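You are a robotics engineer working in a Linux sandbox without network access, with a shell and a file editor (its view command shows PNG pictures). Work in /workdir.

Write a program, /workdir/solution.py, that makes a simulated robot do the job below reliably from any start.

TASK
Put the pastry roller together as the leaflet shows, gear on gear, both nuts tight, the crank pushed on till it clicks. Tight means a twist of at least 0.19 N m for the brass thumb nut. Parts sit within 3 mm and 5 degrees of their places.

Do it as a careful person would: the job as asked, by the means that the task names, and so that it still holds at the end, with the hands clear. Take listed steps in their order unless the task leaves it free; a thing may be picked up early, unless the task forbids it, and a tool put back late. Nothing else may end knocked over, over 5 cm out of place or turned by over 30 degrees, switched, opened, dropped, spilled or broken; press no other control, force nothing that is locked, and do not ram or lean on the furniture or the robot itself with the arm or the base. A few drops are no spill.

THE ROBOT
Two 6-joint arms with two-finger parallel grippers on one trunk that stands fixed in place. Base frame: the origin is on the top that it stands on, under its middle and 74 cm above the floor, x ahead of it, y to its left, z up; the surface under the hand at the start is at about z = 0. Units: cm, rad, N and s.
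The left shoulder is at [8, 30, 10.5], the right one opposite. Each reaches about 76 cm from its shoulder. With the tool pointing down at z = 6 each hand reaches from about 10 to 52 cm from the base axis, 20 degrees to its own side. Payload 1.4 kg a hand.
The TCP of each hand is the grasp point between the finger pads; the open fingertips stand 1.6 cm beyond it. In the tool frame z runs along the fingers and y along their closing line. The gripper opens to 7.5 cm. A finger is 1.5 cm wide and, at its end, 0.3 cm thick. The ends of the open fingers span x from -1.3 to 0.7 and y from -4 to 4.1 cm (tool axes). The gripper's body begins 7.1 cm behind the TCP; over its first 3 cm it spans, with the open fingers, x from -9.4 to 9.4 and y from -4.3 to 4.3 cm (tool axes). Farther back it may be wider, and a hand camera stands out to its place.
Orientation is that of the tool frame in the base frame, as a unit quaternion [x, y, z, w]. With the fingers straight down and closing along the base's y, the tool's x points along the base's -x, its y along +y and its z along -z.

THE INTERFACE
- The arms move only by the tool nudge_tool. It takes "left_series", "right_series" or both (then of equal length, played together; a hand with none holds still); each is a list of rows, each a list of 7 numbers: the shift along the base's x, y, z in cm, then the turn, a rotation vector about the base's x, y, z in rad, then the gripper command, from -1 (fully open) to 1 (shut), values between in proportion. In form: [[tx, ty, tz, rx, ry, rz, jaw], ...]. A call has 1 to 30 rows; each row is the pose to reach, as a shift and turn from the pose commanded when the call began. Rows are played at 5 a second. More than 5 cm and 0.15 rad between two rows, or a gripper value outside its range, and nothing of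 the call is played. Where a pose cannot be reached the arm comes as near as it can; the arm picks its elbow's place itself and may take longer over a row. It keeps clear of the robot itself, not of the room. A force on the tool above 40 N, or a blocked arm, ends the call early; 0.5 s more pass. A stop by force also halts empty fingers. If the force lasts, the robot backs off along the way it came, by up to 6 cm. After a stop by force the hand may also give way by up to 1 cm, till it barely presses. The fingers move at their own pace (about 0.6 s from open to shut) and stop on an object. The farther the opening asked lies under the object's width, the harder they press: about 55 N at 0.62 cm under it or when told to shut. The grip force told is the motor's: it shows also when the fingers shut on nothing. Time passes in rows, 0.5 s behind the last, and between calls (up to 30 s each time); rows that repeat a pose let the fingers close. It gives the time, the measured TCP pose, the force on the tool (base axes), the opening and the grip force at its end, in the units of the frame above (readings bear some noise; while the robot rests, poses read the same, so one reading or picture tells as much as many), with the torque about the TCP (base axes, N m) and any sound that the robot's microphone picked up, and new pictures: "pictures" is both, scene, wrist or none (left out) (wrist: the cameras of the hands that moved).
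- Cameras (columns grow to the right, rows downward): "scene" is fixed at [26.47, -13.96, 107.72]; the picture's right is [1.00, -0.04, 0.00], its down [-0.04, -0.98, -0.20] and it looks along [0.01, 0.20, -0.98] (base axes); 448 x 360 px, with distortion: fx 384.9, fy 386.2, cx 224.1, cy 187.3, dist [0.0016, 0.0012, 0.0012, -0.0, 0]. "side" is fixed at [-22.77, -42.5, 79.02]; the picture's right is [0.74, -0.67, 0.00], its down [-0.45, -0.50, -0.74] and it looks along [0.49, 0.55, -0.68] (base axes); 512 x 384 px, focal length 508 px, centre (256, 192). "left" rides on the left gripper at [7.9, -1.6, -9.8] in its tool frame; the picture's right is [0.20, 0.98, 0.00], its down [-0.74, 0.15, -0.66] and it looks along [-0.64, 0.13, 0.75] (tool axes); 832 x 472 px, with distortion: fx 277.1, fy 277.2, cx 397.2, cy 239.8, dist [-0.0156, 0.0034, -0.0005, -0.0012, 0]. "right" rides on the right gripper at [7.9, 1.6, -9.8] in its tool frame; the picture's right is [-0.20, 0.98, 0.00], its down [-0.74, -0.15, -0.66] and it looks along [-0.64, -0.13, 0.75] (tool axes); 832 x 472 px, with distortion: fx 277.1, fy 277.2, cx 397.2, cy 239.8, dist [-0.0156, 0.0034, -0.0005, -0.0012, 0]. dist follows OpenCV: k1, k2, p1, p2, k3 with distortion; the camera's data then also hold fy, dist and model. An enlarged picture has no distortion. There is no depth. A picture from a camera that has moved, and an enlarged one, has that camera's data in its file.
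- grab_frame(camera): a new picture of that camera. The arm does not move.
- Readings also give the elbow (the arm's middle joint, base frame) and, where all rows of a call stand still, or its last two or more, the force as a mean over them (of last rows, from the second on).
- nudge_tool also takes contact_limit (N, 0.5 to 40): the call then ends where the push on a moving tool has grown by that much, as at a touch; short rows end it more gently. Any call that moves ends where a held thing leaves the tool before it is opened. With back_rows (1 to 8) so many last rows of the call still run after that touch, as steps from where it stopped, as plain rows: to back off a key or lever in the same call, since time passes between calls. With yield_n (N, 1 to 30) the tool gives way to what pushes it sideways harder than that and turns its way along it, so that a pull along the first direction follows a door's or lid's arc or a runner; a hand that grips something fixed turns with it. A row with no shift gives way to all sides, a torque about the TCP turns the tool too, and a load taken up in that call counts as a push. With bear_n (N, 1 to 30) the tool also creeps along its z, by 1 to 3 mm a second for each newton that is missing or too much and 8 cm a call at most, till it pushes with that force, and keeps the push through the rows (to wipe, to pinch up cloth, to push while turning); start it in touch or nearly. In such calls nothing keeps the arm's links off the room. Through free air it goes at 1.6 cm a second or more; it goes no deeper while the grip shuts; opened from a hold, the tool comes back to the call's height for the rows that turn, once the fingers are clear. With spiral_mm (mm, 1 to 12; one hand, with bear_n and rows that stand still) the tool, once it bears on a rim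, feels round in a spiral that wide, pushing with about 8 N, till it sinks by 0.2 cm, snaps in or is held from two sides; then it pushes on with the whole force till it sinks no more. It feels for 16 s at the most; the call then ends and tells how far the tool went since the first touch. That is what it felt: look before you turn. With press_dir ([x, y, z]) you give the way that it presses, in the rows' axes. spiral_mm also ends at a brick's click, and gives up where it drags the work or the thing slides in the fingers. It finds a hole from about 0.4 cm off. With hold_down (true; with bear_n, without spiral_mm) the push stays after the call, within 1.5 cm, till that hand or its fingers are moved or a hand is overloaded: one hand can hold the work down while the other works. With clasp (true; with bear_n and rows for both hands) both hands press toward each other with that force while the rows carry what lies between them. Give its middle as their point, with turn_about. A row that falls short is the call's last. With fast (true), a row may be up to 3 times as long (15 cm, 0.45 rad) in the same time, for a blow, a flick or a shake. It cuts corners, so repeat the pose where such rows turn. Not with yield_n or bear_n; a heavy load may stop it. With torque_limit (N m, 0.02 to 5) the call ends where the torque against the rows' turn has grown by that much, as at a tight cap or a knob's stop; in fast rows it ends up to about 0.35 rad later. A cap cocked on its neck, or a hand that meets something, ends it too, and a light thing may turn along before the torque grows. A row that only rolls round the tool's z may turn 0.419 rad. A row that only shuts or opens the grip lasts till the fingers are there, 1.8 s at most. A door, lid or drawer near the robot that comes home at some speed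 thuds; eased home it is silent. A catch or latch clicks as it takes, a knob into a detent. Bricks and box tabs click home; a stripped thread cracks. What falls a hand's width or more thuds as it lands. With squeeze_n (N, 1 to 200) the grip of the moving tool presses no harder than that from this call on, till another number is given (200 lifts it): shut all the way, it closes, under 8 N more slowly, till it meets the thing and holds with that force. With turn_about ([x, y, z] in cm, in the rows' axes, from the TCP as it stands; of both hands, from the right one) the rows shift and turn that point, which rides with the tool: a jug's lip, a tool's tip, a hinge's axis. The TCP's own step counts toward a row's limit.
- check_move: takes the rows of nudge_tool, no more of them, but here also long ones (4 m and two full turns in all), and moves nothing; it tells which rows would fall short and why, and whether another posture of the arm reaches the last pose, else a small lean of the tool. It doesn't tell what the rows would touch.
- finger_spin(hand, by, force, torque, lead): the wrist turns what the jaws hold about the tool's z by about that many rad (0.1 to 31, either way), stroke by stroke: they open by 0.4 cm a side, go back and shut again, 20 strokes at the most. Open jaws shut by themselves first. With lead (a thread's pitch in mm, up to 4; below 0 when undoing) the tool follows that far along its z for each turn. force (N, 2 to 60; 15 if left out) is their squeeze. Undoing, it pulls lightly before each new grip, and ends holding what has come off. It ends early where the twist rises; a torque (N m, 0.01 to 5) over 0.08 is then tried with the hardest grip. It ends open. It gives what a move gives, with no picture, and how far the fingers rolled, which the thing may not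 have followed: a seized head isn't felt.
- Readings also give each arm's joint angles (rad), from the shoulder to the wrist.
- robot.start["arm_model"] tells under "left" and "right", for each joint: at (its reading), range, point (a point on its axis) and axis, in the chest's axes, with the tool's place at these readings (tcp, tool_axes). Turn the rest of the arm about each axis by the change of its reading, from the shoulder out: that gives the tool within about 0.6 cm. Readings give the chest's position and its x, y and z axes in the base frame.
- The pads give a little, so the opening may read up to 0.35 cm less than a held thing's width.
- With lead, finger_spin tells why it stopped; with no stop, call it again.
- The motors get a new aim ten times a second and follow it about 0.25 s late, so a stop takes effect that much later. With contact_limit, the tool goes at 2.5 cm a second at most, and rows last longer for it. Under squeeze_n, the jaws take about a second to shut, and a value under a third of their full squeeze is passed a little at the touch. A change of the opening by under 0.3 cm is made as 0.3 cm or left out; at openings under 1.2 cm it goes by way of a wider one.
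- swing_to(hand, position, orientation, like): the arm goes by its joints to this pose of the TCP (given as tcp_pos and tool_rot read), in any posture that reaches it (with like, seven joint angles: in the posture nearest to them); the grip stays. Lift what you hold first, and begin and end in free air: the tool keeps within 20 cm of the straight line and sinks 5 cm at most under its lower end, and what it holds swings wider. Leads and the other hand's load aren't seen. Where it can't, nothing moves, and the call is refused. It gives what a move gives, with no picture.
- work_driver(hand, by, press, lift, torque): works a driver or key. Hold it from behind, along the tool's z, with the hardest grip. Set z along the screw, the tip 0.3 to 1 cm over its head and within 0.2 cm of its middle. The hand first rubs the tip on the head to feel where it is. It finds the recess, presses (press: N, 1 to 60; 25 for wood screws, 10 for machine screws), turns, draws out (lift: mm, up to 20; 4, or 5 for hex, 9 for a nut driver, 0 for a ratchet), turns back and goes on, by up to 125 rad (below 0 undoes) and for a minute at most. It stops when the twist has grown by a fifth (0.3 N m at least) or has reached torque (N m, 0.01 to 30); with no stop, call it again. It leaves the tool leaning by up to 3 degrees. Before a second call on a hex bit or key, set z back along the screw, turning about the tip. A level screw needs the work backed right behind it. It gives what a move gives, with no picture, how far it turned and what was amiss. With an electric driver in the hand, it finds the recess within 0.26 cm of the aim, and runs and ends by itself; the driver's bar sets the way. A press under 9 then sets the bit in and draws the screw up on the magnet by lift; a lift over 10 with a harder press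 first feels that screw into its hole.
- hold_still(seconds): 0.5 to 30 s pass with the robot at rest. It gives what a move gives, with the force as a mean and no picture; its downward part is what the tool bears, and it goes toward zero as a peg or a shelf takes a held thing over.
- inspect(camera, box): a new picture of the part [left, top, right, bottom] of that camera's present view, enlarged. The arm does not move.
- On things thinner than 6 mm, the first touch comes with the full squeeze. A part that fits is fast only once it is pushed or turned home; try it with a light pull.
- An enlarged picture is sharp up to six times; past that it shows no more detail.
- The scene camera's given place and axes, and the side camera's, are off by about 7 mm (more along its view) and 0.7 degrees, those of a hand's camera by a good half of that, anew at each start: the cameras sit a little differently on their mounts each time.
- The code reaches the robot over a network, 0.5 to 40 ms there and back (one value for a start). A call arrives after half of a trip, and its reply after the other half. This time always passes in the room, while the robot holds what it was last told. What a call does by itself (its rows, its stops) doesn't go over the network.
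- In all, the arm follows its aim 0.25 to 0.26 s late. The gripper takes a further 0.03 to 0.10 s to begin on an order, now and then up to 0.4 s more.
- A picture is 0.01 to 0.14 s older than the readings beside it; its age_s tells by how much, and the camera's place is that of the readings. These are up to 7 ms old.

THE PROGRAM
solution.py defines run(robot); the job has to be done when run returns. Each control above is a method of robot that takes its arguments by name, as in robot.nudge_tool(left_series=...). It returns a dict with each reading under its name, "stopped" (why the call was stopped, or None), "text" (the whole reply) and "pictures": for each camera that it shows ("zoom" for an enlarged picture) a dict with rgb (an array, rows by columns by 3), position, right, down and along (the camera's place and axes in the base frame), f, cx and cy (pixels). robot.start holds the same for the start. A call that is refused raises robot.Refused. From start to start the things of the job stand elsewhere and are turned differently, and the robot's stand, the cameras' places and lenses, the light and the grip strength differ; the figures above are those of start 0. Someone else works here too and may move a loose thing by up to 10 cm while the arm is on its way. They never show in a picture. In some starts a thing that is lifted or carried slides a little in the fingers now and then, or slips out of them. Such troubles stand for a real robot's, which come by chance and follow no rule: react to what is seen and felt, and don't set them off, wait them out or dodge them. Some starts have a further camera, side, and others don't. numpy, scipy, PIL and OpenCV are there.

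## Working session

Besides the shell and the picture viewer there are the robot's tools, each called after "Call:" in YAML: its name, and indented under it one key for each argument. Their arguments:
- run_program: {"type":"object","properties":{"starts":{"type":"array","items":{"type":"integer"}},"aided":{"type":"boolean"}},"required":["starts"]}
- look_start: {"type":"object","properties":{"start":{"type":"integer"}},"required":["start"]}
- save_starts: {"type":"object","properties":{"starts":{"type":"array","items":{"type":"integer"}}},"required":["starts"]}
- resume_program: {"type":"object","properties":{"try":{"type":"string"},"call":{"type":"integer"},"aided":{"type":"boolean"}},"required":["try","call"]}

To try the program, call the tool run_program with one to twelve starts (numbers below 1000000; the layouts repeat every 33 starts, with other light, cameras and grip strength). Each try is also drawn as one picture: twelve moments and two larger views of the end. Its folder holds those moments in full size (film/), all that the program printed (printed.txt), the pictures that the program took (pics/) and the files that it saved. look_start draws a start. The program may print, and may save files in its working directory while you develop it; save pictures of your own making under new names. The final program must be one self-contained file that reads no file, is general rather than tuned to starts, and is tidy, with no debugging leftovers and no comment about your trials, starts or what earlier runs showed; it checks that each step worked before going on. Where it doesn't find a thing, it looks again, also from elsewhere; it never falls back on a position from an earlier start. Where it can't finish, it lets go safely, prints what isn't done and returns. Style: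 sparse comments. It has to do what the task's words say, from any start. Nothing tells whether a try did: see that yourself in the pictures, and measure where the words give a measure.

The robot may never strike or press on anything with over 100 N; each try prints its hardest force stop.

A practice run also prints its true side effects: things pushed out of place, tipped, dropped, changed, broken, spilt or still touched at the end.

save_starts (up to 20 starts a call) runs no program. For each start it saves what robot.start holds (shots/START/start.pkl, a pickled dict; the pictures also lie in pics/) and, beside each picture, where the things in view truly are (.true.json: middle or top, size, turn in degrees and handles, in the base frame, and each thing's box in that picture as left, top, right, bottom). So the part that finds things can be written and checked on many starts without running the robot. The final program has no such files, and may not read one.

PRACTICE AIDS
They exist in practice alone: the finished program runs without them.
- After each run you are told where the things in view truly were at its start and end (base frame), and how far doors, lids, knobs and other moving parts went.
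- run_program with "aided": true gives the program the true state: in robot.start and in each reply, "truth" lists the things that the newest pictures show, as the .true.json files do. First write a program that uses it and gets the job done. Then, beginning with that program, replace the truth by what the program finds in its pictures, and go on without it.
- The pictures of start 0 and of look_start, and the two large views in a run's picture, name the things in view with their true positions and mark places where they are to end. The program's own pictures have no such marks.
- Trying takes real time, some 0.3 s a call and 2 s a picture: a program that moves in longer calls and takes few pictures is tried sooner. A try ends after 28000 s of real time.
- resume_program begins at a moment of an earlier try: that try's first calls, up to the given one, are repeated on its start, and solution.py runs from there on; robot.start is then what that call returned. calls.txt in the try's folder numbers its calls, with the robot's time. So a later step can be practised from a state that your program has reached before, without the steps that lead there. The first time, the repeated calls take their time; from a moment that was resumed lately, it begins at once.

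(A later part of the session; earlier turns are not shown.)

```bash
cd /workdir; ls; wc -l src/*; cat build.sh; cat src/7_frame.py
```

```text
__pycache__
build.sh
ex.py
kin.py
m_cal.py
m_cal2.py
m_frame.py
m_frame2.py
m_kp.py
m_parts.py
m_step.py
mont.py
pics
runs
shots
solution.py
src
start0
tmp
vis0.py
   176 src/1_geometry.py
   162 src/2_model.py
   219 src/3_shapes.py
   293 src/4_vision.py
   265 src/5_arm.py
   304 src/6_cell.py
   119 src/7_frame.py
   368 src/8_parts.py
   152 src/9_fasten.py
  2058 total
#!/bin/sh
cd /workdir
if [ "$1" = final ]; then cat src/*.py > solution.py; else cat src/*.py tmp/dev_base.py ${1:-tmp/dev_run.py} > solution.py; fi
python -m py_compile solution.py


# -------------------------------------------------------- moving the frame
# Lifted a little by one cheek, the frame turns on its far edge or slides lengthwise, like a wheelbarrow.

RIM = np.array([p for p in itertools.product(np.linspace(-10.5, 10.5, 8), np.linspace(-7, 7, 6), [0])
                if abs(p[0]) > 10 or abs(p[1]) > 6])
STUDS = np.array([(-CHEEK, STUD, 0), (CHEEK, STUD, 0)])
MOVES = [(side, shift(-10.5 * side, 0, 0) @ flat(way, 0, angle * DEG) @ shift(10.5 * side, 0, 0))
         for side in (-1, 1) for way, angle in ((2, 0), (-2, 0), (0, 6), (0, -6))]
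CHEEK_GRIPS = grips((0, 180), (0.1, 8.6), (-15, 0, 15))


def handy(cell, T, slack):
    """Whether the frame stands where one arm reaches well over both studs, with room for the crank."""
    crank = apply(T, np.array([(17, SLOT, 0)]))[0]
    return not askew(T) and norm(crank) > 18 - slack and crank[0] < 38 + slack and any(
        np.abs(norm(apply(T, STUDS)[:, :2] - arm.stand[:2, 3]) - 26.5).max() < slack for arm in cell.arms)


def frame_route(cell):
    """The moves, as (number, pose after it), that bring the frame to a handy place."""
    spots = grid((-10, 80), (-90, 90), 0.5)
    spots = np.c_[spots, np.full(len(spots), 0.3)]
    room = np.min([model.distance(apply(inv(T), spots)) for model, T in cell.things([cell.frame])
                   + [(ARM_LINKS[0], arm.stand) for arm in cell.arms]], 0).reshape(180, 360)
    stands = np.array([arm.stand[:2, 3] for arm in cell.arms])

    def gap(T):
        return room[tuple(np.round(2 * apply(T, RIM)[:, :2] + (20, 180)).astype(int).T)].min()

    least, tie = min(gap(cell.frame.pose) - 0.3, 1), itertools.count()
    queue, seen = [(0, next(tie), [(-9, levelled(cell.frame.pose))])], set()
    while queue:
        cost, _, route = heapq.heappop(queue)
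        last, T = route[-1]
        key = last // 4, round(T[0, 3] / 1.5), round(T[1, 3] / 1.5), round(heading(T) / (6 * DEG))
        if key in seen:
            continue
        seen.add(key)
        if len(route) > 1 and handy(cell, T, 3) and gap(T) > 1.5:
            return route[1:]
        for number, (side, move) in enumerate(MOVES):
            cheek = apply(np.array([T, T @ move]), np.array([(side * CHEEK, SLOT, 0)]))[..., :2]
            if np.all(np.abs(norm(cheek - stands) - 28) < 12, 0).any() and (free := gap(T @ move)) > least:
                price = 1 + 2 * (number != last) + 8 * (number // 4 != last // 4) + 4 * max(0, 2.8 - free) ** 2
                heapq.heappush(queue, (cost + price, next(tie), route + [(number, T @ move)]))
    raise Failed('there is no room to move the frame')


def walk_frame(cell, arm, route):
    """Follows a route with the frame in the hand, adding as much force as its friction turns out to need."""
    grip, extra = inv(cell.frame.pose) @ arm.tool, np.zeros(6)
    height, width = FEET + grip[2, 3], arm.opening

    def pull(T, force):
        nonlocal extra
        q = arm.nearest(T)
        before, extra = extra, arm.yielding(q, T[:3, 3], force)
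        arm.play(np.linspace(arm.goal, q, 6)[1:], np.linspace(before, extra, 6)[1:], lead=False)
        0 and say('walk', force, -arm.miss(), rotvec(T[:3, :3] @ arm.tool[:3, :3].T) / DEG, arm.reading['force'], arm.opening)
        return -arm.miss() * [1, 1, 0]

    pull(shift(0, 0, 0.6) @ arm.tool, 12 * Z)
    for (number, T), (previous, _) in zip(route, [(None, None)] + route):
        target = shift(0, 0, 0.6) @ T @ grip
        if number != previous:
            force = 12 * Z + (7 if number % 4 < 2 else 2) * unit((target - arm.tool)[:3, 3] * [1, 1, 0])
        for _ in range(6):
            miss = pull(target, force)
            force = force + 1.3 * miss
            if norm(miss) < 1 or abs(arm.opening - width) > 0.12:
                break
        if norm(miss) > 1.5 or abs(arm.opening - width) > 0.12:
            break
    for _ in range(2):
        pull(shift(0, 0, height - arm.tool[2, 3]) @ arm.tool, 0 * Z)
    yaw = wrap(heading(arm.tool[:, 1:]) - heading(grip[:, 1:]))
    cell.place_frame(flat(*(arm.tool[:3, 3] - rot(yaw * Z) @ grip[:3, 3])[:2], yaw, FEET))


def move_frame(cell):
    for _ in range(10):
        if handy(cell, cell.frame.pose, 5):
            return
        route = frame_route(cell)
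        say('route', [n for n, _ in route], route[-1][1][:2, 3], heading(route[-1][1]) / DEG)
        side = MOVES[route[0][0]][0]
        route = list(itertools.takewhile(lambda step: MOVES[step[0]][0] == side, route))
        poses, choices = np.array([cell.frame.pose] + [T for _, T in route]), []
        for arm in cell.arms:
            arm.park()
        for arm, grip in itertools.product(cell.arms, shift(side * CHEEK, SLOT, 0) @ CHEEK_GRIPS):
            q = arm.joints_for(poses @ grip)
            count = np.argmin(np.r_[(leeway(q) > 0.1) & (arm.gaps(q, 7.5, [cell.frame]) > 1), False])
            if count > 1 and arm.gaps(q[:1], 7.5)[0] > 0.15:
                choices.append((count + np.minimum(leeway(q[:count]), 0.3).min() - 0.4 * norm(grip[:2, 2]),
                                count, arm, grip))
        if not choices:
            raise Failed('no hand can take hold of the frame')
        _, count, arm, grip = max(choices, key=lambda choice: choice[0])
        say('frame grip', arm.side, count, len(route), grip[:3, 3], grip[:3, 0])
        arm.width = 7.5
        arm.travel(arm.nearest(shift(0, 0, 8.5) @ cell.frame.pose @ grip), settle=True)
        if not cell.see_frame([arm.look(cell.frame.points, 2)]):
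            cell.find_frame()
            continue
        arm.reach(shift(0, 0, 5.3) @ cell.frame.pose @ grip, 0.1)
        arm.line(cell.frame.pose @ grip)
        say('down', arm.miss())
        if norm(arm.miss()) < 0.8:
            arm.jaws(0)
            walk_frame(cell, arm, route[:count - 1])
            arm.jaws(7.5)
        arm.line(shift(0, 0, 8.5) @ arm.tool, 1.5)
        if not cell.see_frame([arm.look(cell.frame.points, 2)]):
            cell.find_frame()
        say('frame', cell.frame.pose[:2, 3], heading(cell.frame.pose) / DEG)
    raise Failed('the frame could not be brought within reach')
```

```bash
cd /workdir; cut -c1-220 runs/031_start28/log.txt | head -150
```

```text
[56 195s 234] tray [(array([33.93, 37.06,  0.49]), np.float64(1.37)), (array([33.93, 37.06,  0.5 ]), np.float64(1.37))]
[56 195s 241] found cap [(array([41.68, 37.86,  1.36]), array([-0., -0.,  1.]), 1.48)]
[56 195s 249] found cap [(array([41.64, 43.55,  1.46]), array([-0., -0.,  1.]), 1.42)]
[56 195s 255] found pressure block [(array([31.  , 30.69,  1.49]), array([-0.,  0.,  1.]), 1.53)]
[56 195s 260] found pressure block [(array([24.3 , 30.67,  1.41]), array([-0.,  0.,  1.]), 1.44)]
[56 195s 272] found spacer [(array([30.96, 37.03,  2.64]), array([0., 0., 1.]), 1.33)]
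[56 195s 282] found spacer [(array([24.25, 37.01,  2.58]), array([-0., -0.,  1.]), 1.28)]
[56 195s 289] found bearing [(array([24.21, 43.36,  1.57]), array([-0., -0.,  1.]), 1.33)]
[56 195s 296] found bearing [(array([30.91, 43.38,  1.63]), array([0., 0., 1.]), 1.31)]
[56 195s 301] found nut [(array([44.64, 31.11,  1.68]), array([ 0., -0.,  1.]), 1.48)]
[56 195s 305] found nut [(array([38.19, 31.09,  1.63]), array([ 0., -0.,  1.]), 1.41)]
[63 235s 355] tray [(array([ 35.19, -20.82,   0.35]), np.float64(1.06)), (array([ 35.32, -20.81,   0.41]), np.float64(1.05))]
[63 235s 384] found short roller [(array([ 32.51, -19.19,   2.29]), array([-0.,  0.,  1.]), 0.99)]
[63 235s 405] found short roller [(array([ 25.23, -19.  ,   2.12]), array([ 0., -0.,  1.]), 0.9)]
[63 235s 413] found crank [(array([ 42.1 , -28.1 ,   1.99]), array([-0.,  0.,  1.]), 0.98)]
[63 235s 423] found feed table [(array([ 26.84, -22.74,   4.22]), array([-0., -0.,  1.]), 0.95)]
[68 267s 457] found short roller [(array([ 26.72, -19.46,   2.32]), array([ 0., -0.,  1.]), 0.94)]
[68 267s 463] found feed table [(array([ 41.49, -10.19,   4.29]), array([-0.,  0.,  1.]), 0.83)]
[73 296s 500] found feed table [(array([ 40.2 , -10.34,   3.85]), array([-0.1, -0. ,  1. ]), 0.93)]
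[77 321s 556] rollers [0.75 0.01]
[77 321s 556] survey [6, 6] [27.49 10.  ] -138.6
[77 321s 556] saved survey
[77 321s 558] route [6, 6, 6, 2, 2, 2, 2, 2, 2, 2, 2, 2, 2, 6, 6, 6, 6, 6, 6, 6, 6, 2, 2, 2, 2, 2, 2, 2] [25.71  7.43] 29.410435601892555
[78 327s 569] frame grip right 4 3 [8.6 2.  9.6] [ 1. -0. -0.]
[81 335s 576] see_frame [np.float64(0.64), np.float64(0.64)] [-0.03 -0.18 -0.16 -0.12  0.13 -0.06]
[82 340s 580]     learn [ 0.31  0.51 -0.05] [ 1.09  6.15 -7.28 29.66  1.32  1.38] [0. 0. 0. 0. 0. 0.]
[83 343s 582]     learn [0.25 0.66 0.05] [-2.09  2.25  3.38 25.64  1.56  0.09] [ 0.87  4.92 -5.82 23.73  1.05  1.1 ]
[84 346s 585]     learn [ 0.34  0.81 -0.02] [ 0.86 -3.46  9.17 26.86 -2.68 -3.61] [-0.17  6.05 -4.13 36.55  1.83  1.15]
[85 349s 586] down [-0.56 -0.98 -0.24]
[87 351s 590] see_frame [np.float64(0.63), np.float64(0.63)] [-0.06  0.04 -0.1  -0.19  0.27 -0.02]
[87 351s 590] frame [27.46 10.16] -138.67467632699953
[87 351s 592] route [6, 6, 6, 2, 2, 2, 2, 2, 2, 2, 2, 2, 2, 6, 6, 6, 6, 6, 2, 2, 2, 2, 2, 2, 2, 1, 1] [18.19  3.78] 11.325323673000504
[88 358s 597] frame grip right 4 3 [8.6 2.  9.6] [ 1. -0. -0.]
[91 366s 604] see_frame [np.float64(0.63), np.float64(0.63)] [ 0.04 -0.01 -0.15 -0.17  0.22  0.06]
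[92 371s 608]     learn [ 0.14  0.37 -0.31] [ -0.09   2.14 -13.83  25.94  -0.79  -3.3 ] [ 0.17  4.66 -0.47 40.    0.76 -0.29]
[93 375s 611]     learn [0.37 0.74 0.13] [-1.57  1.83  8.39 26.91  3.74  2.74] [  0.1    6.38 -11.53  40.     0.13  -2.94]
[94 378s 613]     learn [ 0.26  0.77 -0.1 ] [-3.74 -2.93  5.38 27.46  3.12 -2.13] [-0.68  7.29 -7.34 40.    2.   -1.56]
[95 380s 615] down [-0.43 -0.88 -0.22]
[97 383s 618] see_frame [np.float64(0.63), np.float64(0.63)] [-0.08  0.13 -0.1  -0.06  0.31 -0.13]
[97 383s 618] frame [27.56 10.09] -138.7400035684022
[97 383s 620] route [6, 6, 6, 2, 2, 2, 2, 2, 2, 2, 2, 2, 2, 6, 6, 6, 6, 6, 6, 6, 6, 2, 2, 2, 2, 2, 2, 2] [25.78  7.52] 29.259996431597845
[98 390s 626] frame grip right 4 3 [8.6 2.  9.6] [ 1. -0. -0.]
[101 398s 633] see_frame [np.float64(0.63), np.float64(0.63)] [ 0.12 -0.18 -0.17 -0.06  0.12  0.32]
[102 403s 637]     learn [ 0.29  0.69 -0.06] [-0.67 -0.13  2.08 27.98 -0.18 -0.04] [-2.18  6.12 -5.18 40.    3.25 -2.42]
[103 406s 639]     learn [ 0.39  0.64 -0.09] [ 2.8  -1.37  2.68 27.12 -2.21  5.13] [-2.72  6.01 -3.52 40.    3.11 -2.45]
[104 410s 642]     learn [ 0.34  0.72 -0.13] [ 1.   -3.28  4.02 27.73 -1.79  1.5 ] [-1.31  5.33 -2.18 40.    2.    0.11]
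[105 412s 643] down [-0.44 -0.84 -0.24]
[107 414s 647] see_frame [np.float64(0.62), np.float64(0.63)] [-0.11  0.17 -0.1  -0.12  0.24 -0.3 ]
[107 414s 647] frame [27.54 10.1 ] -138.71649335153174
[107 414s 649] route [6, 6, 6, 2, 2, 2, 2, 2, 2, 2, 2, 2, 2, 6, 6, 6, 6, 6, 6, 6, 6, 2, 2, 2, 2, 2, 2, 2] [25.76  7.53] 29.283506648468286
[108 422s 654] frame grip right 4 3 [8.6 2.  9.6] [ 1. -0. -0.]
[111 430s 661] see_frame [np.float64(0.63), np.float64(0.63)] [ 0.06 -0.04 -0.16 -0.13  0.14  0.01]
[112 435s 664]     learn [ 0.27  0.52 -0.14] [ 1.63  4.41 -8.87 30.07 -1.55 -1.8 ] [-0.91  4.02 -0.57 40.    1.29  0.71]
[113 438s 666]     learn [ 0.26  0.49 -0.38] [ 0.63 -3.6  -7.58 26.87  0.1   1.  ] [ 0.39  7.54 -7.67 40.    0.05 -0.73]
[114 441s 668]     learn [ 0.35  0.62 -0.25] [ 0.84 -4.47  0.62 26.79  1.16  2.06] [  0.71   5.75 -11.46  40.     0.09  -0.23]
[115 444s 670] down [-0.4  -0.74  0.01]
[117 446s 673] see_frame [np.float64(0.63), np.float64(0.63)] [ 0.01 -0.07 -0.06 -0.12  0.33  0.17]
[117 446s 673] frame [27.42 10.14] -138.53327085622752
[117 446s 675] route [6, 6, 6, 2, 2, 2, 2, 2, 2, 2, 2, 2, 2, 6, 6, 6, 6, 6, 2, 2, 2, 2, 2, 2, 2, 1, 1] [18.17  3.74] 11.466729143772502
[118 454s 680] frame grip right 4 3 [8.6 2.  9.6] [ 1. -0. -0.]
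[121 461s 686] see_frame [np.float64(0.63), np.float64(0.63)] [ 0.03 -0.09 -0.14 -0.12  0.2   0.14]
[122 466s 690]     learn [0.36 0.89 0.12] [-0.1  -0.5  11.28 29.   -1.79 -1.86] [  1.04   3.96 -11.22  40.     0.56   0.6 ]
[123 470s 693]     learn [ 0.3   0.67 -0.22] [-0.78 -2.55 -1.14 29.33  1.68 -3.06] [ 0.96  3.55 -2.19 40.   -0.87 -0.89]
[124 473s 695]     learn [ 0.36  0.63 -0.23] [ 0.95 -5.8   3.51 25.22  1.34  1.24] [ 0.58  2.28 -2.76 40.   -0.03 -2.42]
[125 475s 697] down [-0.43 -0.94 -0.05]
[127 478s 700] see_frame [np.float64(0.63), np.float64(0.63)] [-0.06  0.14 -0.08 -0.15  0.22 -0.28]
[127 478s 700] frame [27.48 10.12] -138.68164576147834
[127 478s 702] route [6, 6, 6, 2, 2, 2, 2, 2, 2, 2, 2, 2, 2, 6, 6, 6, 6, 6, 6, 6, 6, 2, 2, 2, 2, 2, 2, 2] [25.7   7.55] 29.31835423852171
[128 486s 706] frame grip right 4 3 [8.6 2.  9.6] [ 1. -0. -0.]
[131 493s 713] see_frame [np.float64(0.63), np.float64(0.63)] [ 0.03 -0.01 -0.17 -0.11  0.16  0.12]
[132 499s 717]     learn [ 0.28  0.3  -0.28] [  1.99   3.88 -14.97  26.99   2.59   2.7 ] [ 0.96 -0.04 -1.35 40.    0.51 -1.92]
[133 502s 719]     learn [0.25 0.71 0.12] [-1.74  4.94  2.46 28.23 -0.48 -0.43] [  2.55   3.06 -13.33  40.     2.58   0.24]
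[134 505s 721]     learn [0.24 0.89 0.14] [-3.04 -2.15 14.7  24.34 -1.53 -4.42] [  1.68   5.53 -12.1   40.     2.34   0.02]
[135 508s 723] down [-0.37 -0.68 -0.22]
[137 510s 726] see_frame [np.float64(0.63), np.float64(0.63)] [-0.02  0.09 -0.11 -0.16  0.17 -0.17]
[137 510s 726] frame [27.53 10.05] -138.74098743228802
[137 510s 728] route [6, 6, 6, 2, 2, 2, 2, 2, 2, 2, 2, 2, 2, 6, 6, 6, 6, 6, 6, 6, 6, 2, 2, 2, 2, 2, 2, 2] [25.74  7.48] 29.259012567712
[138 518s 733] frame grip right 4 3 [8.6 2.  9.6] [ 1. -0. -0.]
[141 526s 739] see_frame [np.float64(0.64), np.float64(0.64)] [ 0.06 -0.13 -0.11 -0.18  0.23  0.17]
[142 530s 743]     learn [0.42 0.69 0.02] [ 0.99 -0.05  5.86 27.12  2.25  2.62] [ 0.47  4.67 -6.22 40.    1.73 -1.75]
[143 534s 745]     learn [ 0.22  0.48 -0.31] [  1.15   0.11 -10.17  28.55  -2.83   1.6 ] [ 1.25  4.63 -1.53 40.    3.53  0.35]
[144 537s 748]     learn [ 0.26  0.68 -0.04] [-0.33 -0.89  3.97 25.41 -1.27 -3.46] [ 1.83  4.69 -6.62 40.    2.12  1.15]
[145 539s 749] down [-0.48 -0.85 -0.18]
[147 542s 752] see_frame [np.float64(0.63), np.float64(0.63)] [-0.09  0.09 -0.1  -0.1   0.22 -0.09]
[147 542s 752] frame [27.53 10.1 ] -138.6664671425729
[147 542s 754] route [6, 6, 6, 2, 2, 2, 2, 2, 2, 2, 2, 2, 2, 6, 6, 6, 6, 6, 6, 6, 6, 2, 2, 2, 2, 2, 2, 2] [25.75  7.53] 29.333532857427116
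[148 549s 759] frame grip right 4 3 [8.6 2.  9.6] [ 1. -0. -0.]
[151 557s 766] see_frame [np.float64(0.63), np.float64(0.63)] [ 0.08 -0.06 -0.17 -0.1   0.08  0.06]
[152 562s 770]     learn [ 0.27  0.66 -0.06] [-0.32 -0.22  2.12 26.49 -1.68  0.91] [ 1.7   4.33 -5.03 40.    1.61 -0.23]
[153 566s 772]     learn [ 0.18  0.54 -0.24] [-1.47 -0.97 -5.07 26.06 -1.38  2.36] [ 1.45  4.16 -3.33 40.    0.26  0.5 ]
[154 569s 774]     learn [ 0.29  0.78 -0.06] [-2.33 -2.44  6.21 27.58  1.49 -2.71] [ 0.71  3.67 -5.87 40.   -0.43  1.68]
[155 571s 776] down [-0.52 -0.86 -0.02]
[157 574s 780] see_frame [np.float64(0.62), np.float64(0.62)] [-0.03  0.   -0.11 -0.16  0.21 -0.03]
[157 574s 780] frame [27.45 10.12] -138.63641580694127
[157 574s 781] route [6, 6, 6, 2, 2, 2, 2, 2, 2, 2, 2, 2, 2, 6, 6, 6, 6, 6, 6, 6, 6, 2, 2, 2, 2, 2, 2, 2] [25.67  7.55] 29.363584193058745
[158 581s 786] frame grip right 4 3 [8.6 2.  9.6] [ 1. -0. -0.]
[161 589s 793] see_frame [np.float64(0.63), np.float64(0.63)] [ 0.01  0.07 -0.17 -0.06  0.13  0.01]
[162 594s 797]     learn [ 0.    0.23 -0.44] [ -2.92   4.14 -23.15  26.27   0.47   0.6 ] [-0.22  2.69 -3.38 40.    0.17  0.59]
[163 597s 799]     learn [0.6 0.9 0.3] [ 2.98 -1.49 21.45 25.76  2.92 -0.58] [ -2.56   6.01 -21.9   40.     0.55   1.07]
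[164 601s 801]     learn [0.37 0.74 0.01] [ 1.31 -0.84  6.52 27.04 -0.49 -3.33] [ -1.07   5.26 -11.18  40.     2.01   0.78]
[165 603s 803] down [-0.34 -0.63 -0.08]
[175 618s 824] see_frame [np.float64(0.64), np.float64(0.64)] [-0.11  0.12 -0.06 -0.06  0.16 -0.1 ]
[175 618s 824] frame [29.6   7.86] -121.89186939720734
[175 618s 825] route [2, 2, 2, 2, 2, 2, 2, 2, 2, 2, 6, 6, 6, 6, 6, 6, 2, 2, 2, 2, 2, 2, 2, 1] [21.04  4.83] 16.10813060279268
[176 624s 830] frame grip left 11 10 [-8.6  2.   9.6] [-1.  0. -0.]
[179 634s 838] see_frame [np.float64(0.65), np.float64(0.65)] [-0.05  0.   -0.02 -0.09 -0.05  0.29]
[180 639s 841]     learn [0.05 0.05 0.08] [-2.11  1.65  1.08 -0.11  0.22 -1.86] [0. 0. 0. 0. 0. 0.]
[181 641s 843] down [-0.01  0.02 -0.02]
[198 666s 882] see_frame [np.float64(0.61), np.float64(0.61)] [ 0.17  0.13  0.    0.21 -0.26  0.22]
[198 666s 882] frame [19.26  8.74] -59.699765988537834
[198 666s 882] PRINT Stopped: the frame could not be brought within reach. Not done: feed table, bearing, bearing, long roller, spacer, spacer, short roller, pressure block, pressure block, cap, cap, nut, nut, crank.
```

```bash
cd /workdir; cat src/1_geometry.py src/5_arm.py
```

```text
"""Assembles the pastry roller. Units: cm, rad, N. Poses are 4x4 matrices."""
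import functools
import heapq
import itertools

import cv2
import numpy as np
from scipy.optimize import least_squares
from scipy.sparse.csgraph import dijkstra
from scipy.spatial import ConvexHull
from scipy.spatial.transform import Rotation

X, Y, Z = AXES = np.eye(3)
DEG = np.pi / 180


class Failed(Exception):
    """A step did not work."""


# ---------------------------------------------------------------- geometry

def rot(vector):
    vector = np.array(vector, float)
    return Rotation.from_rotvec(vector.reshape(-1, 3)).as_matrix().reshape(vector.shape + (3,))


def rotvec(R):
    return Rotation.from_matrix(R).as_rotvec()


def pose(R=AXES, p=(0, 0, 0)):
    R, p = np.asarray(R), np.asarray(p)
    T = np.zeros(np.broadcast_shapes(R.shape[:-2], p.shape[:-1]) + (4, 4))
    T[..., :3, :3], T[..., :3, 3], T[..., 3, 3] = R, p, 1
    return T


def shift(*p):
    return pose(AXES, p[0] if len(p) == 1 else p)


def turn(axis, angle):
    return pose(rot(np.multiply.outer(angle, axis)))


def flat(x, y, yaw, z=0.0):
    return pose(rot(np.multiply.outer(yaw, Z)), np.stack(np.broadcast_arrays(x, y, z), -1))


def inv(T):
    return np.linalg.inv(T)


def apply(T, points):
    return points @ np.swapaxes(T[..., :3, :3], -1, -2) + T[..., None, :3, 3]


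def twist(T):
    return np.concatenate([T[..., :3, 3], rotvec(T[..., :3, :3])], -1)


def untwist(d):
    return pose(rot(d[..., 3:]), d[..., :3])


def heading(T):
    return np.arctan2(T[..., 1, 0], T[..., 0, 0])


def wrap(angle):
    return (angle + np.pi) % (2 * np.pi) - np.pi


def norm(v):
    return np.linalg.norm(v, axis=-1)


def unit(v):
    return v / (norm(v)[..., None] + 1e-12)


def thinned(array, most):
    return array[np.linspace(0, len(array) - 1, min(most, len(array))).astype(int)]


def batches(array, size):
    return [array[first:first + size] for first in range(0, len(array), size)]


def between(A, B, share):
    """Poses on the straight way from A to B."""
    share = np.asarray(share, float)[..., None]
    R = rot(share * rotvec(B[:3, :3] @ A[:3, :3].T)) @ A[:3, :3]
    return pose(R, A[:3, 3] + share * (B[:3, 3] - A[:3, 3]))


def shortest_way(nodes, free):
    """The shortest way from node 0 to node 1 whose legs are all free, or None."""
    lengths, free = norm(nodes[:, None] - nodes) ** 1.2 + 0.3, functools.cache(free)
    for _ in range(300):
        onward, way = dijkstra(lengths, indices=1, return_predecessors=True)[1], [0]
        if onward[0] < 0:
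            break
        while way[-1] != 1:
            way.append(onward[way[-1]])
        blocked = next((leg for leg in sorted(zip(way, way[1:]), key=min) if not free(*sorted(leg))), None)
        if blocked is None:
            return nodes[way]
        lengths[blocked] = lengths[blocked[::-1]] = np.inf
    return None


# -------------------------------------------------------------- kinematics

JOINT_AXES = np.array([Z, Y, Y, Y, Z, X])
LINKS = np.array([[0, 0, 0], [2, 0, 10.5], [0, 0, 26.4], [24.5, 0, 6], [7.4, 0, 0], [0, 0, 0]])
FLANGE = pose(np.array([-Z, Y, X]).T, (16.63, 0, -4.4))
LOW = np.array([-2.5, -1.536, -1.536, -1.536, -1.536, -2.059])
HIGH = np.array([2.5, 2.059, 1.483, 1.536, 1.536, 2.059])
STIFFNESS = np.array([8000, 8000, 8000, 1000, 1000, 1000.0])
FRICTION_LAG = np.array([4, 7, 9, 7, 7.5, 8]) * 1e-3
FLEX = np.array([0, 0.8, 1, 5, 14, 7]) * 1e-5
HOME = pose(rot(np.pi * Y), (33.6, 0, 11.5))  # here the tool's position is read rightly
ERROR_MEANS = np.r_[0, 0.005, -0.002, np.zeros(7), -0.017, np.zeros(7)]  # joint offsets, stand, camera mount
ERROR_SIZES = np.r_[[0.007] * 3, [0.05] * 3, [2] * 3, 0.004, 0.007, 0.001, [0.4] * 3, [0.005] * 3]


def chain(stand, q):
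    """The poses of the six joints and of the tool."""
    T, poses = stand, []
    for i in range(6):
        T = T @ pose(rot(q[..., i, None] * JOINT_AXES[i]), LINKS[i])
        poses.append(T)
    return np.stack(poses + [T @ FLANGE], -3)


def forward(stand, q):
    return chain(stand, q)[..., 6, :, :]


def inverse(stand, T):
    """Joint angles for a tool pose; out of reach gives angles beyond the limits."""
    F = inv(stand) @ T @ inv(FLANGE)
    w = F[..., :3, 3]
    yaw = np.arctan2(w[..., 1], w[..., 0])
    M = rot(-yaw[..., None] * Z) @ F[..., :3, :3]
    pitch = np.arctan2(-M[..., 2, 0], M[..., 0, 0])
    pitch = wrap(pitch - 1) + 1
    r = norm(w[..., :2]) - LINKS[1, 0] - LINKS[4, 0] * np.cos(pitch)
    z = w[..., 2] - LINKS[1, 2] + LINKS[4, 0] * np.sin(pitch)
    upper, fore = norm(LINKS[2]), norm(LINKS[3])
    bend = np.arccos(np.clip((r * r + z * z - upper ** 2 - fore ** 2) / (2 * upper * fore), -1, 1))
    shoulder = np.arctan2(r, z) - np.arctan2(fore * np.sin(bend), upper + fore * np.cos(bend))
    elbow = np.where(bend > 0, bend - np.arctan2(LINKS[3, 0], LINKS[3, 2]), -3)
    return np.stack([yaw, shoulder, elbow, pitch - shoulder - elbow, np.arcsin(np.clip(M[..., 1, 0], -1, 1)),
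                     np.arctan2(-M[..., 1, 2], M[..., 1, 1])], -1)


def jacobian(links, point):
    axes = np.einsum('...jab,jb->...ja', links[..., :6, :3, :3], JOINT_AXES)
    arms = point[..., None, :] - links[..., :6, :3, 3]
    return np.swapaxes(np.concatenate([np.cross(axes, arms), axes], -1), -1, -2)


def gravity_torque(links):
    torque = 0
    for link, point, weight in ((1, LINKS[2], 12), (2, LINKS[3], 10), (6, (-3.5, 0, -11), 10)):
        centre = apply(links[..., link, :, :], np.array([point]))[..., 0, :]
        torque = torque - weight * jacobian(links, centre)[..., 2, :] * (np.arange(6) <= link)
    return torque


def leeway(q):
    """How far the joints are from their nearest limit."""
    return np.minimum(q - LOW, HIGH - q).min(-1)


# -------------------------------------------------------------------- arms

TREMBLE = np.linspace(FRICTION_LAG + [0.007, 0, 0, 0.002, 0.006, 0.006], 0.5 * FRICTION_LAG, 12)
TREMBLE *= np.cos(np.arange(12) * np.pi / 2)[:, None]


class Arm:
    """One arm. Joint angles are as the motors read them; poses are true ones, by the calibration."""

    def __init__(self, cell, side):
        self.cell, self.side = cell, side
        self.sign = 1 if side == 'left' else -1
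        start = cell.robot.start
        self.base = shift(np.array(start['chest position']).round(1) * [1, 1, 0] + [6, 30 * self.sign, 0])
        self.take(start)
        view = Picture(start['pictures'][side])
        self.lens = view.f, view.c, view.size
        self.given_mount = inv(forward(self.base, self.q)) @ view.camera
        self.white = np.median(view.rgb[-70:, 330:470].reshape(-1, 3), 0)
        self.housing = camera_model(self.given_mount)
        self.sightings, self.finger_sighting = [], None
        self.calibrate(ERROR_MEANS)
        self.postures = np.random.default_rng(0).uniform([-1.4, -1, -1, 0.3, -1.1, -1.95], [1.4, 0.8, 1, 1.45, 1.1, 1.95],
                                                         (80000, 6))
        self.eyes = np.vstack([forward(self.base, q) @ self.given_mount for q in batches(self.postures, 5000)])
        self.used = []
        self.goal, self.aim = self.q.copy(), self.q.copy()
        self.parked = np.array([self.sign, -0.3, -0.05, 1.35, 0, 0])
        self.lead, self.trim = np.zeros(6), np.zeros(6)
        self.width, self.held, self.grip, self.hold_width = min(self.opening, 7.5), None, None, 0.0

    def calibrate(self, errors):
        self.errors, self.offset = errors, errors[:6]
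        self.stand, self.mount = self.base @ untwist(errors[6:12]), self.given_mount @ untwist(errors[12:])

    def take(self, reply):
        self.reading = {key[len(self.side) + 1:]: value for key, value in reply.items() if key.startswith(self.side)}
        self.q = inverse(self.base, pose(Rotation.from_quat(self.reading['tool_rot']).as_matrix(),
                                         self.reading['tcp_pos']))
        self.opening = self.reading['opening']

    def links(self, q):
        return chain(self.stand, q + self.offset + FLEX * gravity_torque(chain(self.base, q)))

    def pose_at(self, q):
        return self.links(q)[..., 6, :, :]

    def joints_for(self, T):
        q = inverse(self.stand, T) - self.offset
        return q - FLEX * gravity_torque(chain(self.base, q))

    def nearest(self, T):
        """Joint angles that reach the position of T, leaning the tool as far as the limits demand."""
        for _ in range(8):
            q = np.clip(self.joints_for(T), LOW + 0.04, HIGH - 0.04)
            T = pose(self.pose_at(q)[..., :3, :3], T[..., :3, 3])
        return q

    @property
    def tool(self):
        return self.pose_at(self.q)

    @property
    def camera(self):
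        return self.tool @ self.mount

    def hand(self, tools, opening=None):
        opening = self.opening if opening is None else opening
        return [(fingers_model(round(opening * 10) / 10), tools), (PALM, tools), (self.housing, tools)]

    def body(self, q, opening=None, load=True):
        links = self.links(q)
        tools = links[..., 6, :, :]
        parts = self.hand(tools, opening) + [(ARM_LINKS[i], links[..., i, :, :]) for i in (1, 2, 3)]
        return parts + ([(self.held.model, tools @ self.grip)] if self.held and load else [])

    def gaps(self, q, opening=None, ignore=(), load=True, most=2.0, planning=False):
        """For each posture, the least gap to the things, the table and the robot itself."""
        body, other = self.body(q, opening, load), self.cell.other(self)
        rest = other.body(other.parked if planning else other.q) + [(ARM_LINKS[0], other.stand)]
        folded = [(model, inv(body[3][1]) @ tools) for model, tools in body[:3]]
        return np.minimum.reduce([
            clearance(body, self.cell.things(ignore), most),
            clearance(body[1:3], [], most + 0.7) - 0.7,
            clearance(body, rest, most + 3, floor=False) - 3,
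            clearance(body[:3], [(ARM_LINKS[0], self.stand), (TRUNK, np.eye(4))], most + 2, floor=False) - 2,
            clearance(folded, [(ARM_LINKS[1], np.eye(4))], most + 1.5, floor=False) - 1.5])

    # Moving

    def yielding(self, q, point, force, torque=(0, 0, 0)):
        """How far the aims must lie beyond the joints to exert a force at a point, and a torque."""
        J = jacobian(self.links(q), point)
        return np.einsum('...wj,...w->...j', J, np.concatenate(np.broadcast_arrays(force, torque), -1)) / STIFFNESS

    def play(self, path, extra=0.0, lead=True, settle=False, **options):
        """Plays joint angles as rows, aiming ahead for friction and weight. Returns the last reply.

        With settle it ends in a dying tremble, which centres the joints in their friction and backlash."""
        path, aims = np.atleast_2d(path), []
        for q in path:
            self.lead = np.clip(self.lead + 3 * (q - self.goal), -FRICTION_LAG, FRICTION_LAG) * lead
            self.goal = q
            aims.append(q + self.lead + self.trim)
        if settle:
            path, aims = np.vstack([path, self.goal + 0 * TREMBLE]), np.vstack([aims, self.goal + self.trim + TREMBLE])
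            self.lead = np.zeros(6)
        aims = aims + np.zeros_like(path) + extra
        if self.held:
            centres = apply(self.pose_at(path) @ self.grip, self.held.model.centre[None])[:, 0]
            aims += self.yielding(path, centres, self.held.kind.weight * Z)
        aims = np.clip(aims, LOW + 0.003, HIGH - 0.003)
        steps = np.diff(forward(self.base, np.vstack([self.aim, aims])), axis=0)
        sizes = np.maximum(norm(steps[:, :3, 3]) / 4.5, norm(steps[:, :3, :3].reshape(-1, 9)) / 0.18)
        parts = (sizes / (3 if options.get('fast') else 1)).astype(int) + 1
        aims = np.vstack([np.linspace(a, b, n + 1)[1:] for a, b, n in zip(np.vstack([self.aim, aims]), aims, parts)])
        while len(aims):
            now, poses = forward(self.base, self.aim), forward(self.base, aims[:30])
            turns = rotvec(poses[:, :3, :3] @ now[:3, :3].T)
            n = np.argmax(np.r_[norm(turns), 9] > 2.8)
            rows = np.c_[poses[:, :3, 3] - now[:3, 3], turns, np.full(len(poses), 1 - self.width / 3.75)][:n]
            reply = self.cell.call('nudge_tool', **{self.side + '_series': rows.tolist()}, **options)
            self.aim, aims = aims[n - 1], aims[n:]
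            if 'out of reach' in reply['text']:
                reply['stopped'] = reply['stopped'] or 'out of reach'
            if reply['stopped']:
                self.forget_aim()
            if self.held and self.opening < self.hold_width - 0.6:
                self.held.lost = True
                raise Failed(f'the {self.release().kind.name} slipped from the fingers')
            if reply['stopped']:
                break
        return reply

    def release(self):
        part, self.held = self.held, None
        part.pose = self.tool @ self.grip
        return part

    def forget_aim(self):
        """For when the commanded pose is the measured one."""
        self.goal, self.aim, self.lead = self.q.copy(), self.q.copy(), np.zeros(6)

    def paced(self, corners, step):
        """Rows along joint-space corners, about step cm apart, starting and ending gently."""
        fine = np.vstack([np.linspace(a, b, 12)[:-1] for a, b in zip(corners, corners[1:])] + [corners[-1]])
        moves = np.diff(forward(self.base, fine), axis=0)
        lengths = np.maximum(norm(moves[:, :3, 3]), 24 * norm(moves[:, :3, :3].reshape(-1, 9)))
        way = np.r_[0, np.cumsum(np.maximum(lengths, 25 * np.abs(np.diff(fine, axis=0)).max(1)) + 1e-6)]
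        n = int(way[-1] / step + 1.9)
        pace = np.minimum(np.minimum(np.arange(1, n + 1), np.arange(n, 0, -1)), 2.5)
        return np.array([np.interp(np.cumsum(pace) / pace.sum() * way[-1], way, joint) for joint in fine.T]).T

    def line(self, T, step=1.0, **options):
        """Moves the tool straight to a pose."""
        corners = self.nearest(between(self.pose_at(self.goal), T, np.linspace(0, 1, 7)[1:]))
        return self.play(np.vstack([self.paced(np.vstack([self.goal, corners]), step), corners[-1]]), **options)

    def raised(self, q, height):
        T = self.pose_at(q)
        T[..., 2, 3] = np.maximum(T[..., 2, 3], height)
        return self.nearest(T)

    def way_to(self, q):
        """The corners of a way to joint angles that keeps clear of everything."""
        ends, opening = np.array([self.goal, q]), max(self.opening, self.width)
        tools, room = self.pose_at(ends), self.gaps(ends, opening)
        if room[1] < -0.1:
            raise Failed(f'something is in the way of the {self.side} hand')

        def allowed(postures):
            places = self.pose_at(postures)[:, :3, 3]
            away = norm(places[:, None] - tools[:, :3, 3])
            high = places[:, 2] >= np.minimum((tools[:, 2, 3] - 1 + 0.3 * away).min(1), 11)
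            needed = np.minimum((room - 0.15 + widening * away).min(1), 1.8)
            return high & (self.gaps(postures, opening) >= needed)

        random, above = np.random.default_rng(0), self.raised(np.repeat(ends, 3, 0), [12, 21, 29] * 2)
        for count, lowest, widening in ((14, 27, 0.2), (40, 12, 0.1), (120, 12, 0.03)):
            others = ends[0] + random.uniform(-0.2, 1.2, (count, 1)) * (ends[1] - ends[0])
            others = self.raised(others + random.normal(0, 0.3, (count, 6)), random.uniform(lowest, 28, count))
            near = self.nearest(shift(random.normal(6 * Z, 4, (count // 5, 1, 3))) @ tools).reshape(-1, 6)
            nodes = np.vstack([above, others, near])
            nodes = np.vstack([ends, nodes[allowed(nodes)]])
            way = shortest_way(nodes, lambda i, j: allowed(self.paced(nodes[[i, j]], 1.5)).all())
            if way is not None:
                return way
        raise Failed('there is no free way')

    def travel(self, q, settle=False):
        rows = self.paced(self.way_to(q), 2.6 if self.held else 3.6)
        reply = self.play(np.vstack([rows, q]), settle=settle)
        if norm(self.miss()) > 2:
            raise Failed(f'the {self.side} arm did not get through: {reply["stopped"] or "it is held back"}')

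    def reach(self, T, tolerance=0.05):
        """Comes to rest at a pose close by, trimming the aim by what it misses."""
        for gain in (0.8, 0.5, 0.4):
            self.line(T, settle=True)
            self.learn(gain)
            if norm(self.miss() * [1, 1, 0.5]) < tolerance:
                break

    def learn(self, gain):
        say('    learn', self.miss(), (self.goal - self.q) * 1000, self.trim * 1000)
        self.trim = np.clip(self.trim + gain * (self.goal - self.q), -0.04, 0.04)

    def miss(self):
        """From where the fingertips should be to where they are."""
        return np.subtract(*apply(self.pose_at(np.array([self.q, self.goal])), 1.6 * Z[None])[:, 0])

    def park(self):
        if norm(self.parked - self.goal) > 0.1:
            self.travel(self.parked)

    def jaws(self, width, **options):
        self.width = float(np.clip(width, 0, 7.5))
        return self.play([self.goal] * 3, **options)

    # Seeing

    def look(self, points=None, margin=0.0):
        """A picture of the hand's camera; with points, enlarged on them with a margin in cm."""
        if points is None:
            data = self.cell.call('grab_frame', camera=self.side)['pictures'][self.side]
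        else:
            f, c, size = self.lens
            local = apply(inv(self.camera), np.atleast_2d(points))
            depth = np.maximum(local[:, 2:], 3)
            low = (f * (local[:, :2] - margin) / depth + c).min(0).clip(0, size - 40)
            high = (f * (local[:, :2] + margin) / depth + c).max(0).clip(low + 30, size)
            box = [int(edge) for edge in (*low, *high)]
            data = self.cell.call('inspect', camera=self.side, box=box)['pictures']['zoom']
        picture = Picture(data, self.camera, self.hand(self.tool)[:2], self.white)
        picture.arm, picture.q = self, self.q
        return picture

    def update(self, picture):
        """Places one of its pictures anew, by the present calibration."""
        tool = self.pose_at(picture.q)
        picture.camera, picture.hand = tool @ self.mount, [(model, tool) for model, _ in picture.hand]

    def face(self, points, near, far, variety=0.0):
        """Goes where the camera, near to far away, sees points well; variety favours postures not used before."""
        rays = points.mean(0) - self.eyes[:, :3, 3]
        aimed = np.sum(self.eyes[:, :3, 2] * unit(rays), 1) > 0.8
        picks = np.flatnonzero(aimed & (norm(rays) > near) & (norm(rays) < far) & (unit(rays)[:, 2] < -0.45))
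        q, cameras = self.postures[picks], self.eyes[picks]
        local = apply(inv(cameras), points)
        u, v = np.moveaxis(local[..., :2] / np.maximum(local[..., 2:], 0.1), -1, 0)
        beside_fingers = np.abs(u) > 0.25 + 0.7 * v + self.width / 12 * (v > -0.25)
        free = (np.abs(u) < 1.2) & (v > -0.7) & (v < 0.4) & (beside_fingers | (v < -0.25))
        sight = np.mean(free * (cameras[:, None, 2, 3] - points[:, 2]) * near / norm(local) ** 2, 1) * free.mean(1)
        novelty = norm(q[:, None] - self.postures[self.used])
        novelty += norm(cameras[:, None, :3, 3] - self.eyes[self.used, :3, 3]) / 12
        score = sight + variety * novelty.min(1, initial=4) * (sight > 0.2) - 0.02 * norm(q - self.goal)
        score -= 0.3 * (variety > 0) * (norm(cameras[:, :3, 3] - self.camera[:3, 3]) < 13)
        order = np.argsort(-score)[:400]
        order = order[self.gaps(q[order], most=2.5) >= 2.5] if len(order) else order
        if not len(order):
            raise Failed(f'no view for the {self.side} camera')
        self.used.append(picks[order[0]])
        self.travel(q[order[0]], settle=True)
```

```bash
cd /workdir; ls runs/031_start28 | head -20; sed -n 78,90p runs/031_start28/calls.txt | cut -c1-600; cat tmp/dev_base.py; cat tmp/x1.py
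```

```text
calls.txt
film
film.png
log.txt
pics
printed.txt
shots
solution.py
state_77.pkl
78 326.9 s nudge_tool
79 333.5 s nudge_tool
80 334.8 s nudge_tool
81 334.8 s inspect
82 339.8 s nudge_tool
83 343.1 s nudge_tool
84 346.4 s nudge_tool
85 348.7 s nudge_tool
86 351.2 s nudge_tool
87 351.3 s inspect
88 358.4 s nudge_tool
89 365.1 s nudge_tool
90 366.4 s nudge_tool


# ---- development only
import pickle, time, os, traceback
np.set_printoptions(precision=2, suppress=True, linewidth=200)
NAMES={'brass bearing':'bearing','spacer block':'spacer','pressure block':'pressure block','long-axle roller':'long roller','short-axle roller':'short roller','feed table':'feed table','cheek cap':'cap','crank':'crank','brass thumb nut':'nut','dough roller frame':'frame'}
LOG = {'calls': 0, 'time': 0.0, 'pics': [], 'truth': None}
_call, _look = Cell.call, Arm.look
def call(self, name, **kw):
    r = _call(self, name, **kw); LOG['calls'] += 1; before = LOG['time']; LOG['time'] = r.get('time', LOG['time'])
    if name == 'nudge_tool':
        n = len(kw.get('left_series') or kw.get('right_series'))
        extra = [l for l in r['text'].split('\n') if l.strip() and not l.startswith(('left_', 'right_', 'time:', 'chest', 'truth'))]
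        extra = [l for l in extra if 'joints allow' not in l]; keys = {k: r[k] for k in r if not k.startswith(('left', 'right', 'chest')) and k not in ('stopped', 'text', 'time', 'truth', 'pictures')}
        if LOG['time'] - before < n * .2 + .35 or extra or keys: say('  note', n, round(LOG['time'] - before, 2), extra, keys)
    for k, p in (r.get('pictures') or {}).items(): LOG['last'] = p
    if r.get('truth'): LOG['truth'] = r['truth']
    if r.get('stopped') or 'ound' in str(r.get('text'))and 'sound' in str(r.get('text')).lower(): say('  !', name, r.get('stopped'), [l for l in r['text'].split('\n') if 'sound' in l.lower()])
    return r
def look(self, *a, **k):
    p = _look(self, *a, **k); n = len(LOG['pics']); LOG['pics'].append(n); p.number = LOG['calls']
    os.makedirs('shots', exist_ok=True)
    d = dict(LOG['last']); d['rgb'] = cv2.imencode('.png', np.asarray(d['rgb'], np.uint8))[1]
    pickle.dump(dict(data=d, side=self.side, q=self.q, opening=self.opening, camera=self.camera, tool=self.tool, white=self.white, truth=LOG['last'] and LOG['truth'],
        held=self.held and (self.held.kind.name, self.grip), things=[(t.kind.name, t.pose) for t in [self.cell.frame] + self.cell.parts if t and t is not self.held]), open('shots/%04d.pkl' % LOG['calls'], 'wb'))
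    return p
Cell.call, Arm.look = call, look
T0 = time.time()
def say(*a):
    with open('log.txt', 'a') as f: print('[%d %.0fs %.0f]' % (LOG['calls'], LOG['time'], time.time() - T0), *a, file=f)
_print = print
def print(*a, **k):
    _print(*a, **k)
    if 'file' not in k: say('PRINT', *a)
def save(c, name=''):
    th = lambda t: {**{k: v for k, v in t.__dict__.items() if k not in ('kind', 'model')}, 'kind': t.kind.name}
    keep = 'errors goal aim lead trim width grip hold_width white given_mount used lens base'.split()
    st = dict(frame=th(c.frame), trays=[th(t) for t in c.trays], parts=[th(t) for t in c.parts], calls=LOG['calls'],
              arms=[{**{k: getattr(a, k) for k in keep}, 'q': a.q, 'opening': a.opening, 'held': a.held and c.parts.index(a.held)} for a in c.arms])
    pickle.dump(st, open('state_%d.pkl' % LOG['calls'], 'wb')); say('saved', name)
def restore(robot, path):
    st = pickle.load(open(path, 'rb')); now = robot.start
    class Fake: start = pickle.load(open('/workdir/shots/0/start.pkl', 'rb'))
    c = Cell(Fake); c.robot = robot; c.fixtures = [TRUNK, FAR_SIDE]; LOG['calls'] = st['calls']
    def th(d):
        t = Thing(KINDS[d['kind']], d['pose']); t.__dict__.update({k: v for k, v in d.items() if k != 'kind'}); return t
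    c.frame, c.trays, c.parts = th(st['frame']), [th(d) for d in st['trays']], [th(d) for d in st['parts']]
    for a, d in zip(c.arms, st['arms']):
        a.__dict__.update(d); a.calibrate(a.errors); a.held = None if d['held'] is None else c.parts[d['held']]
        a.housing = camera_model(a.given_mount); a.finger_sighting = True
    c.join(c.parts[0], c.parts[0].seat)
    return c

def truth(c, *names):
    t = c.call('grab_frame', camera='scene').get('truth') or []
    t = t if isinstance(t, list) else t['things']
    F = [x for x in t if 'frame' in x['name']]
    if F:
        F = flat(*F[0]['centre'][:2], F[0]['yaw'] * DEG)
        print('   TRUE', '; '.join(f"{x['name'][-9:]} {apply(inv(F), np.array([x['centre']]))[0].round(1)} {x.get('foot_top_z')} t{x.get('tilt')}" for x in t if x['name'] in NAMES and np.all(np.abs(apply(inv(F), np.array([x['centre']]))[0][:2]) < (20, 8)) and 'frame' not in x['name']))

_mount, _recover, _move_frame = mount, recover, move_frame
def truth_all(c):
    t = c.call('grab_frame', camera='scene').get('truth') or []
    t = t if isinstance(t, list) else t['things']
    say('   ALL', '; '.join(f"{x['name'][-9:]} {x['centre']} y{x['yaw']:.0f} t{x.get('tilt')}" for x in t if x['name'] in NAMES))
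def move_frame(cell):
    say('survey', [len(a.sightings) for a in cell.arms], cell.frame.pose[:2, 3], round(heading(cell.frame.pose) / DEG, 1)); save(cell, 'survey')
    _move_frame(cell)
def mount(cell, seat):
    save(cell, 'SEAT %d' % SEATS.index(seat))
    _mount(cell, seat)
def recover(cell):
    truth_all(cell); save(cell, 'mishap'); _recover(cell)
```

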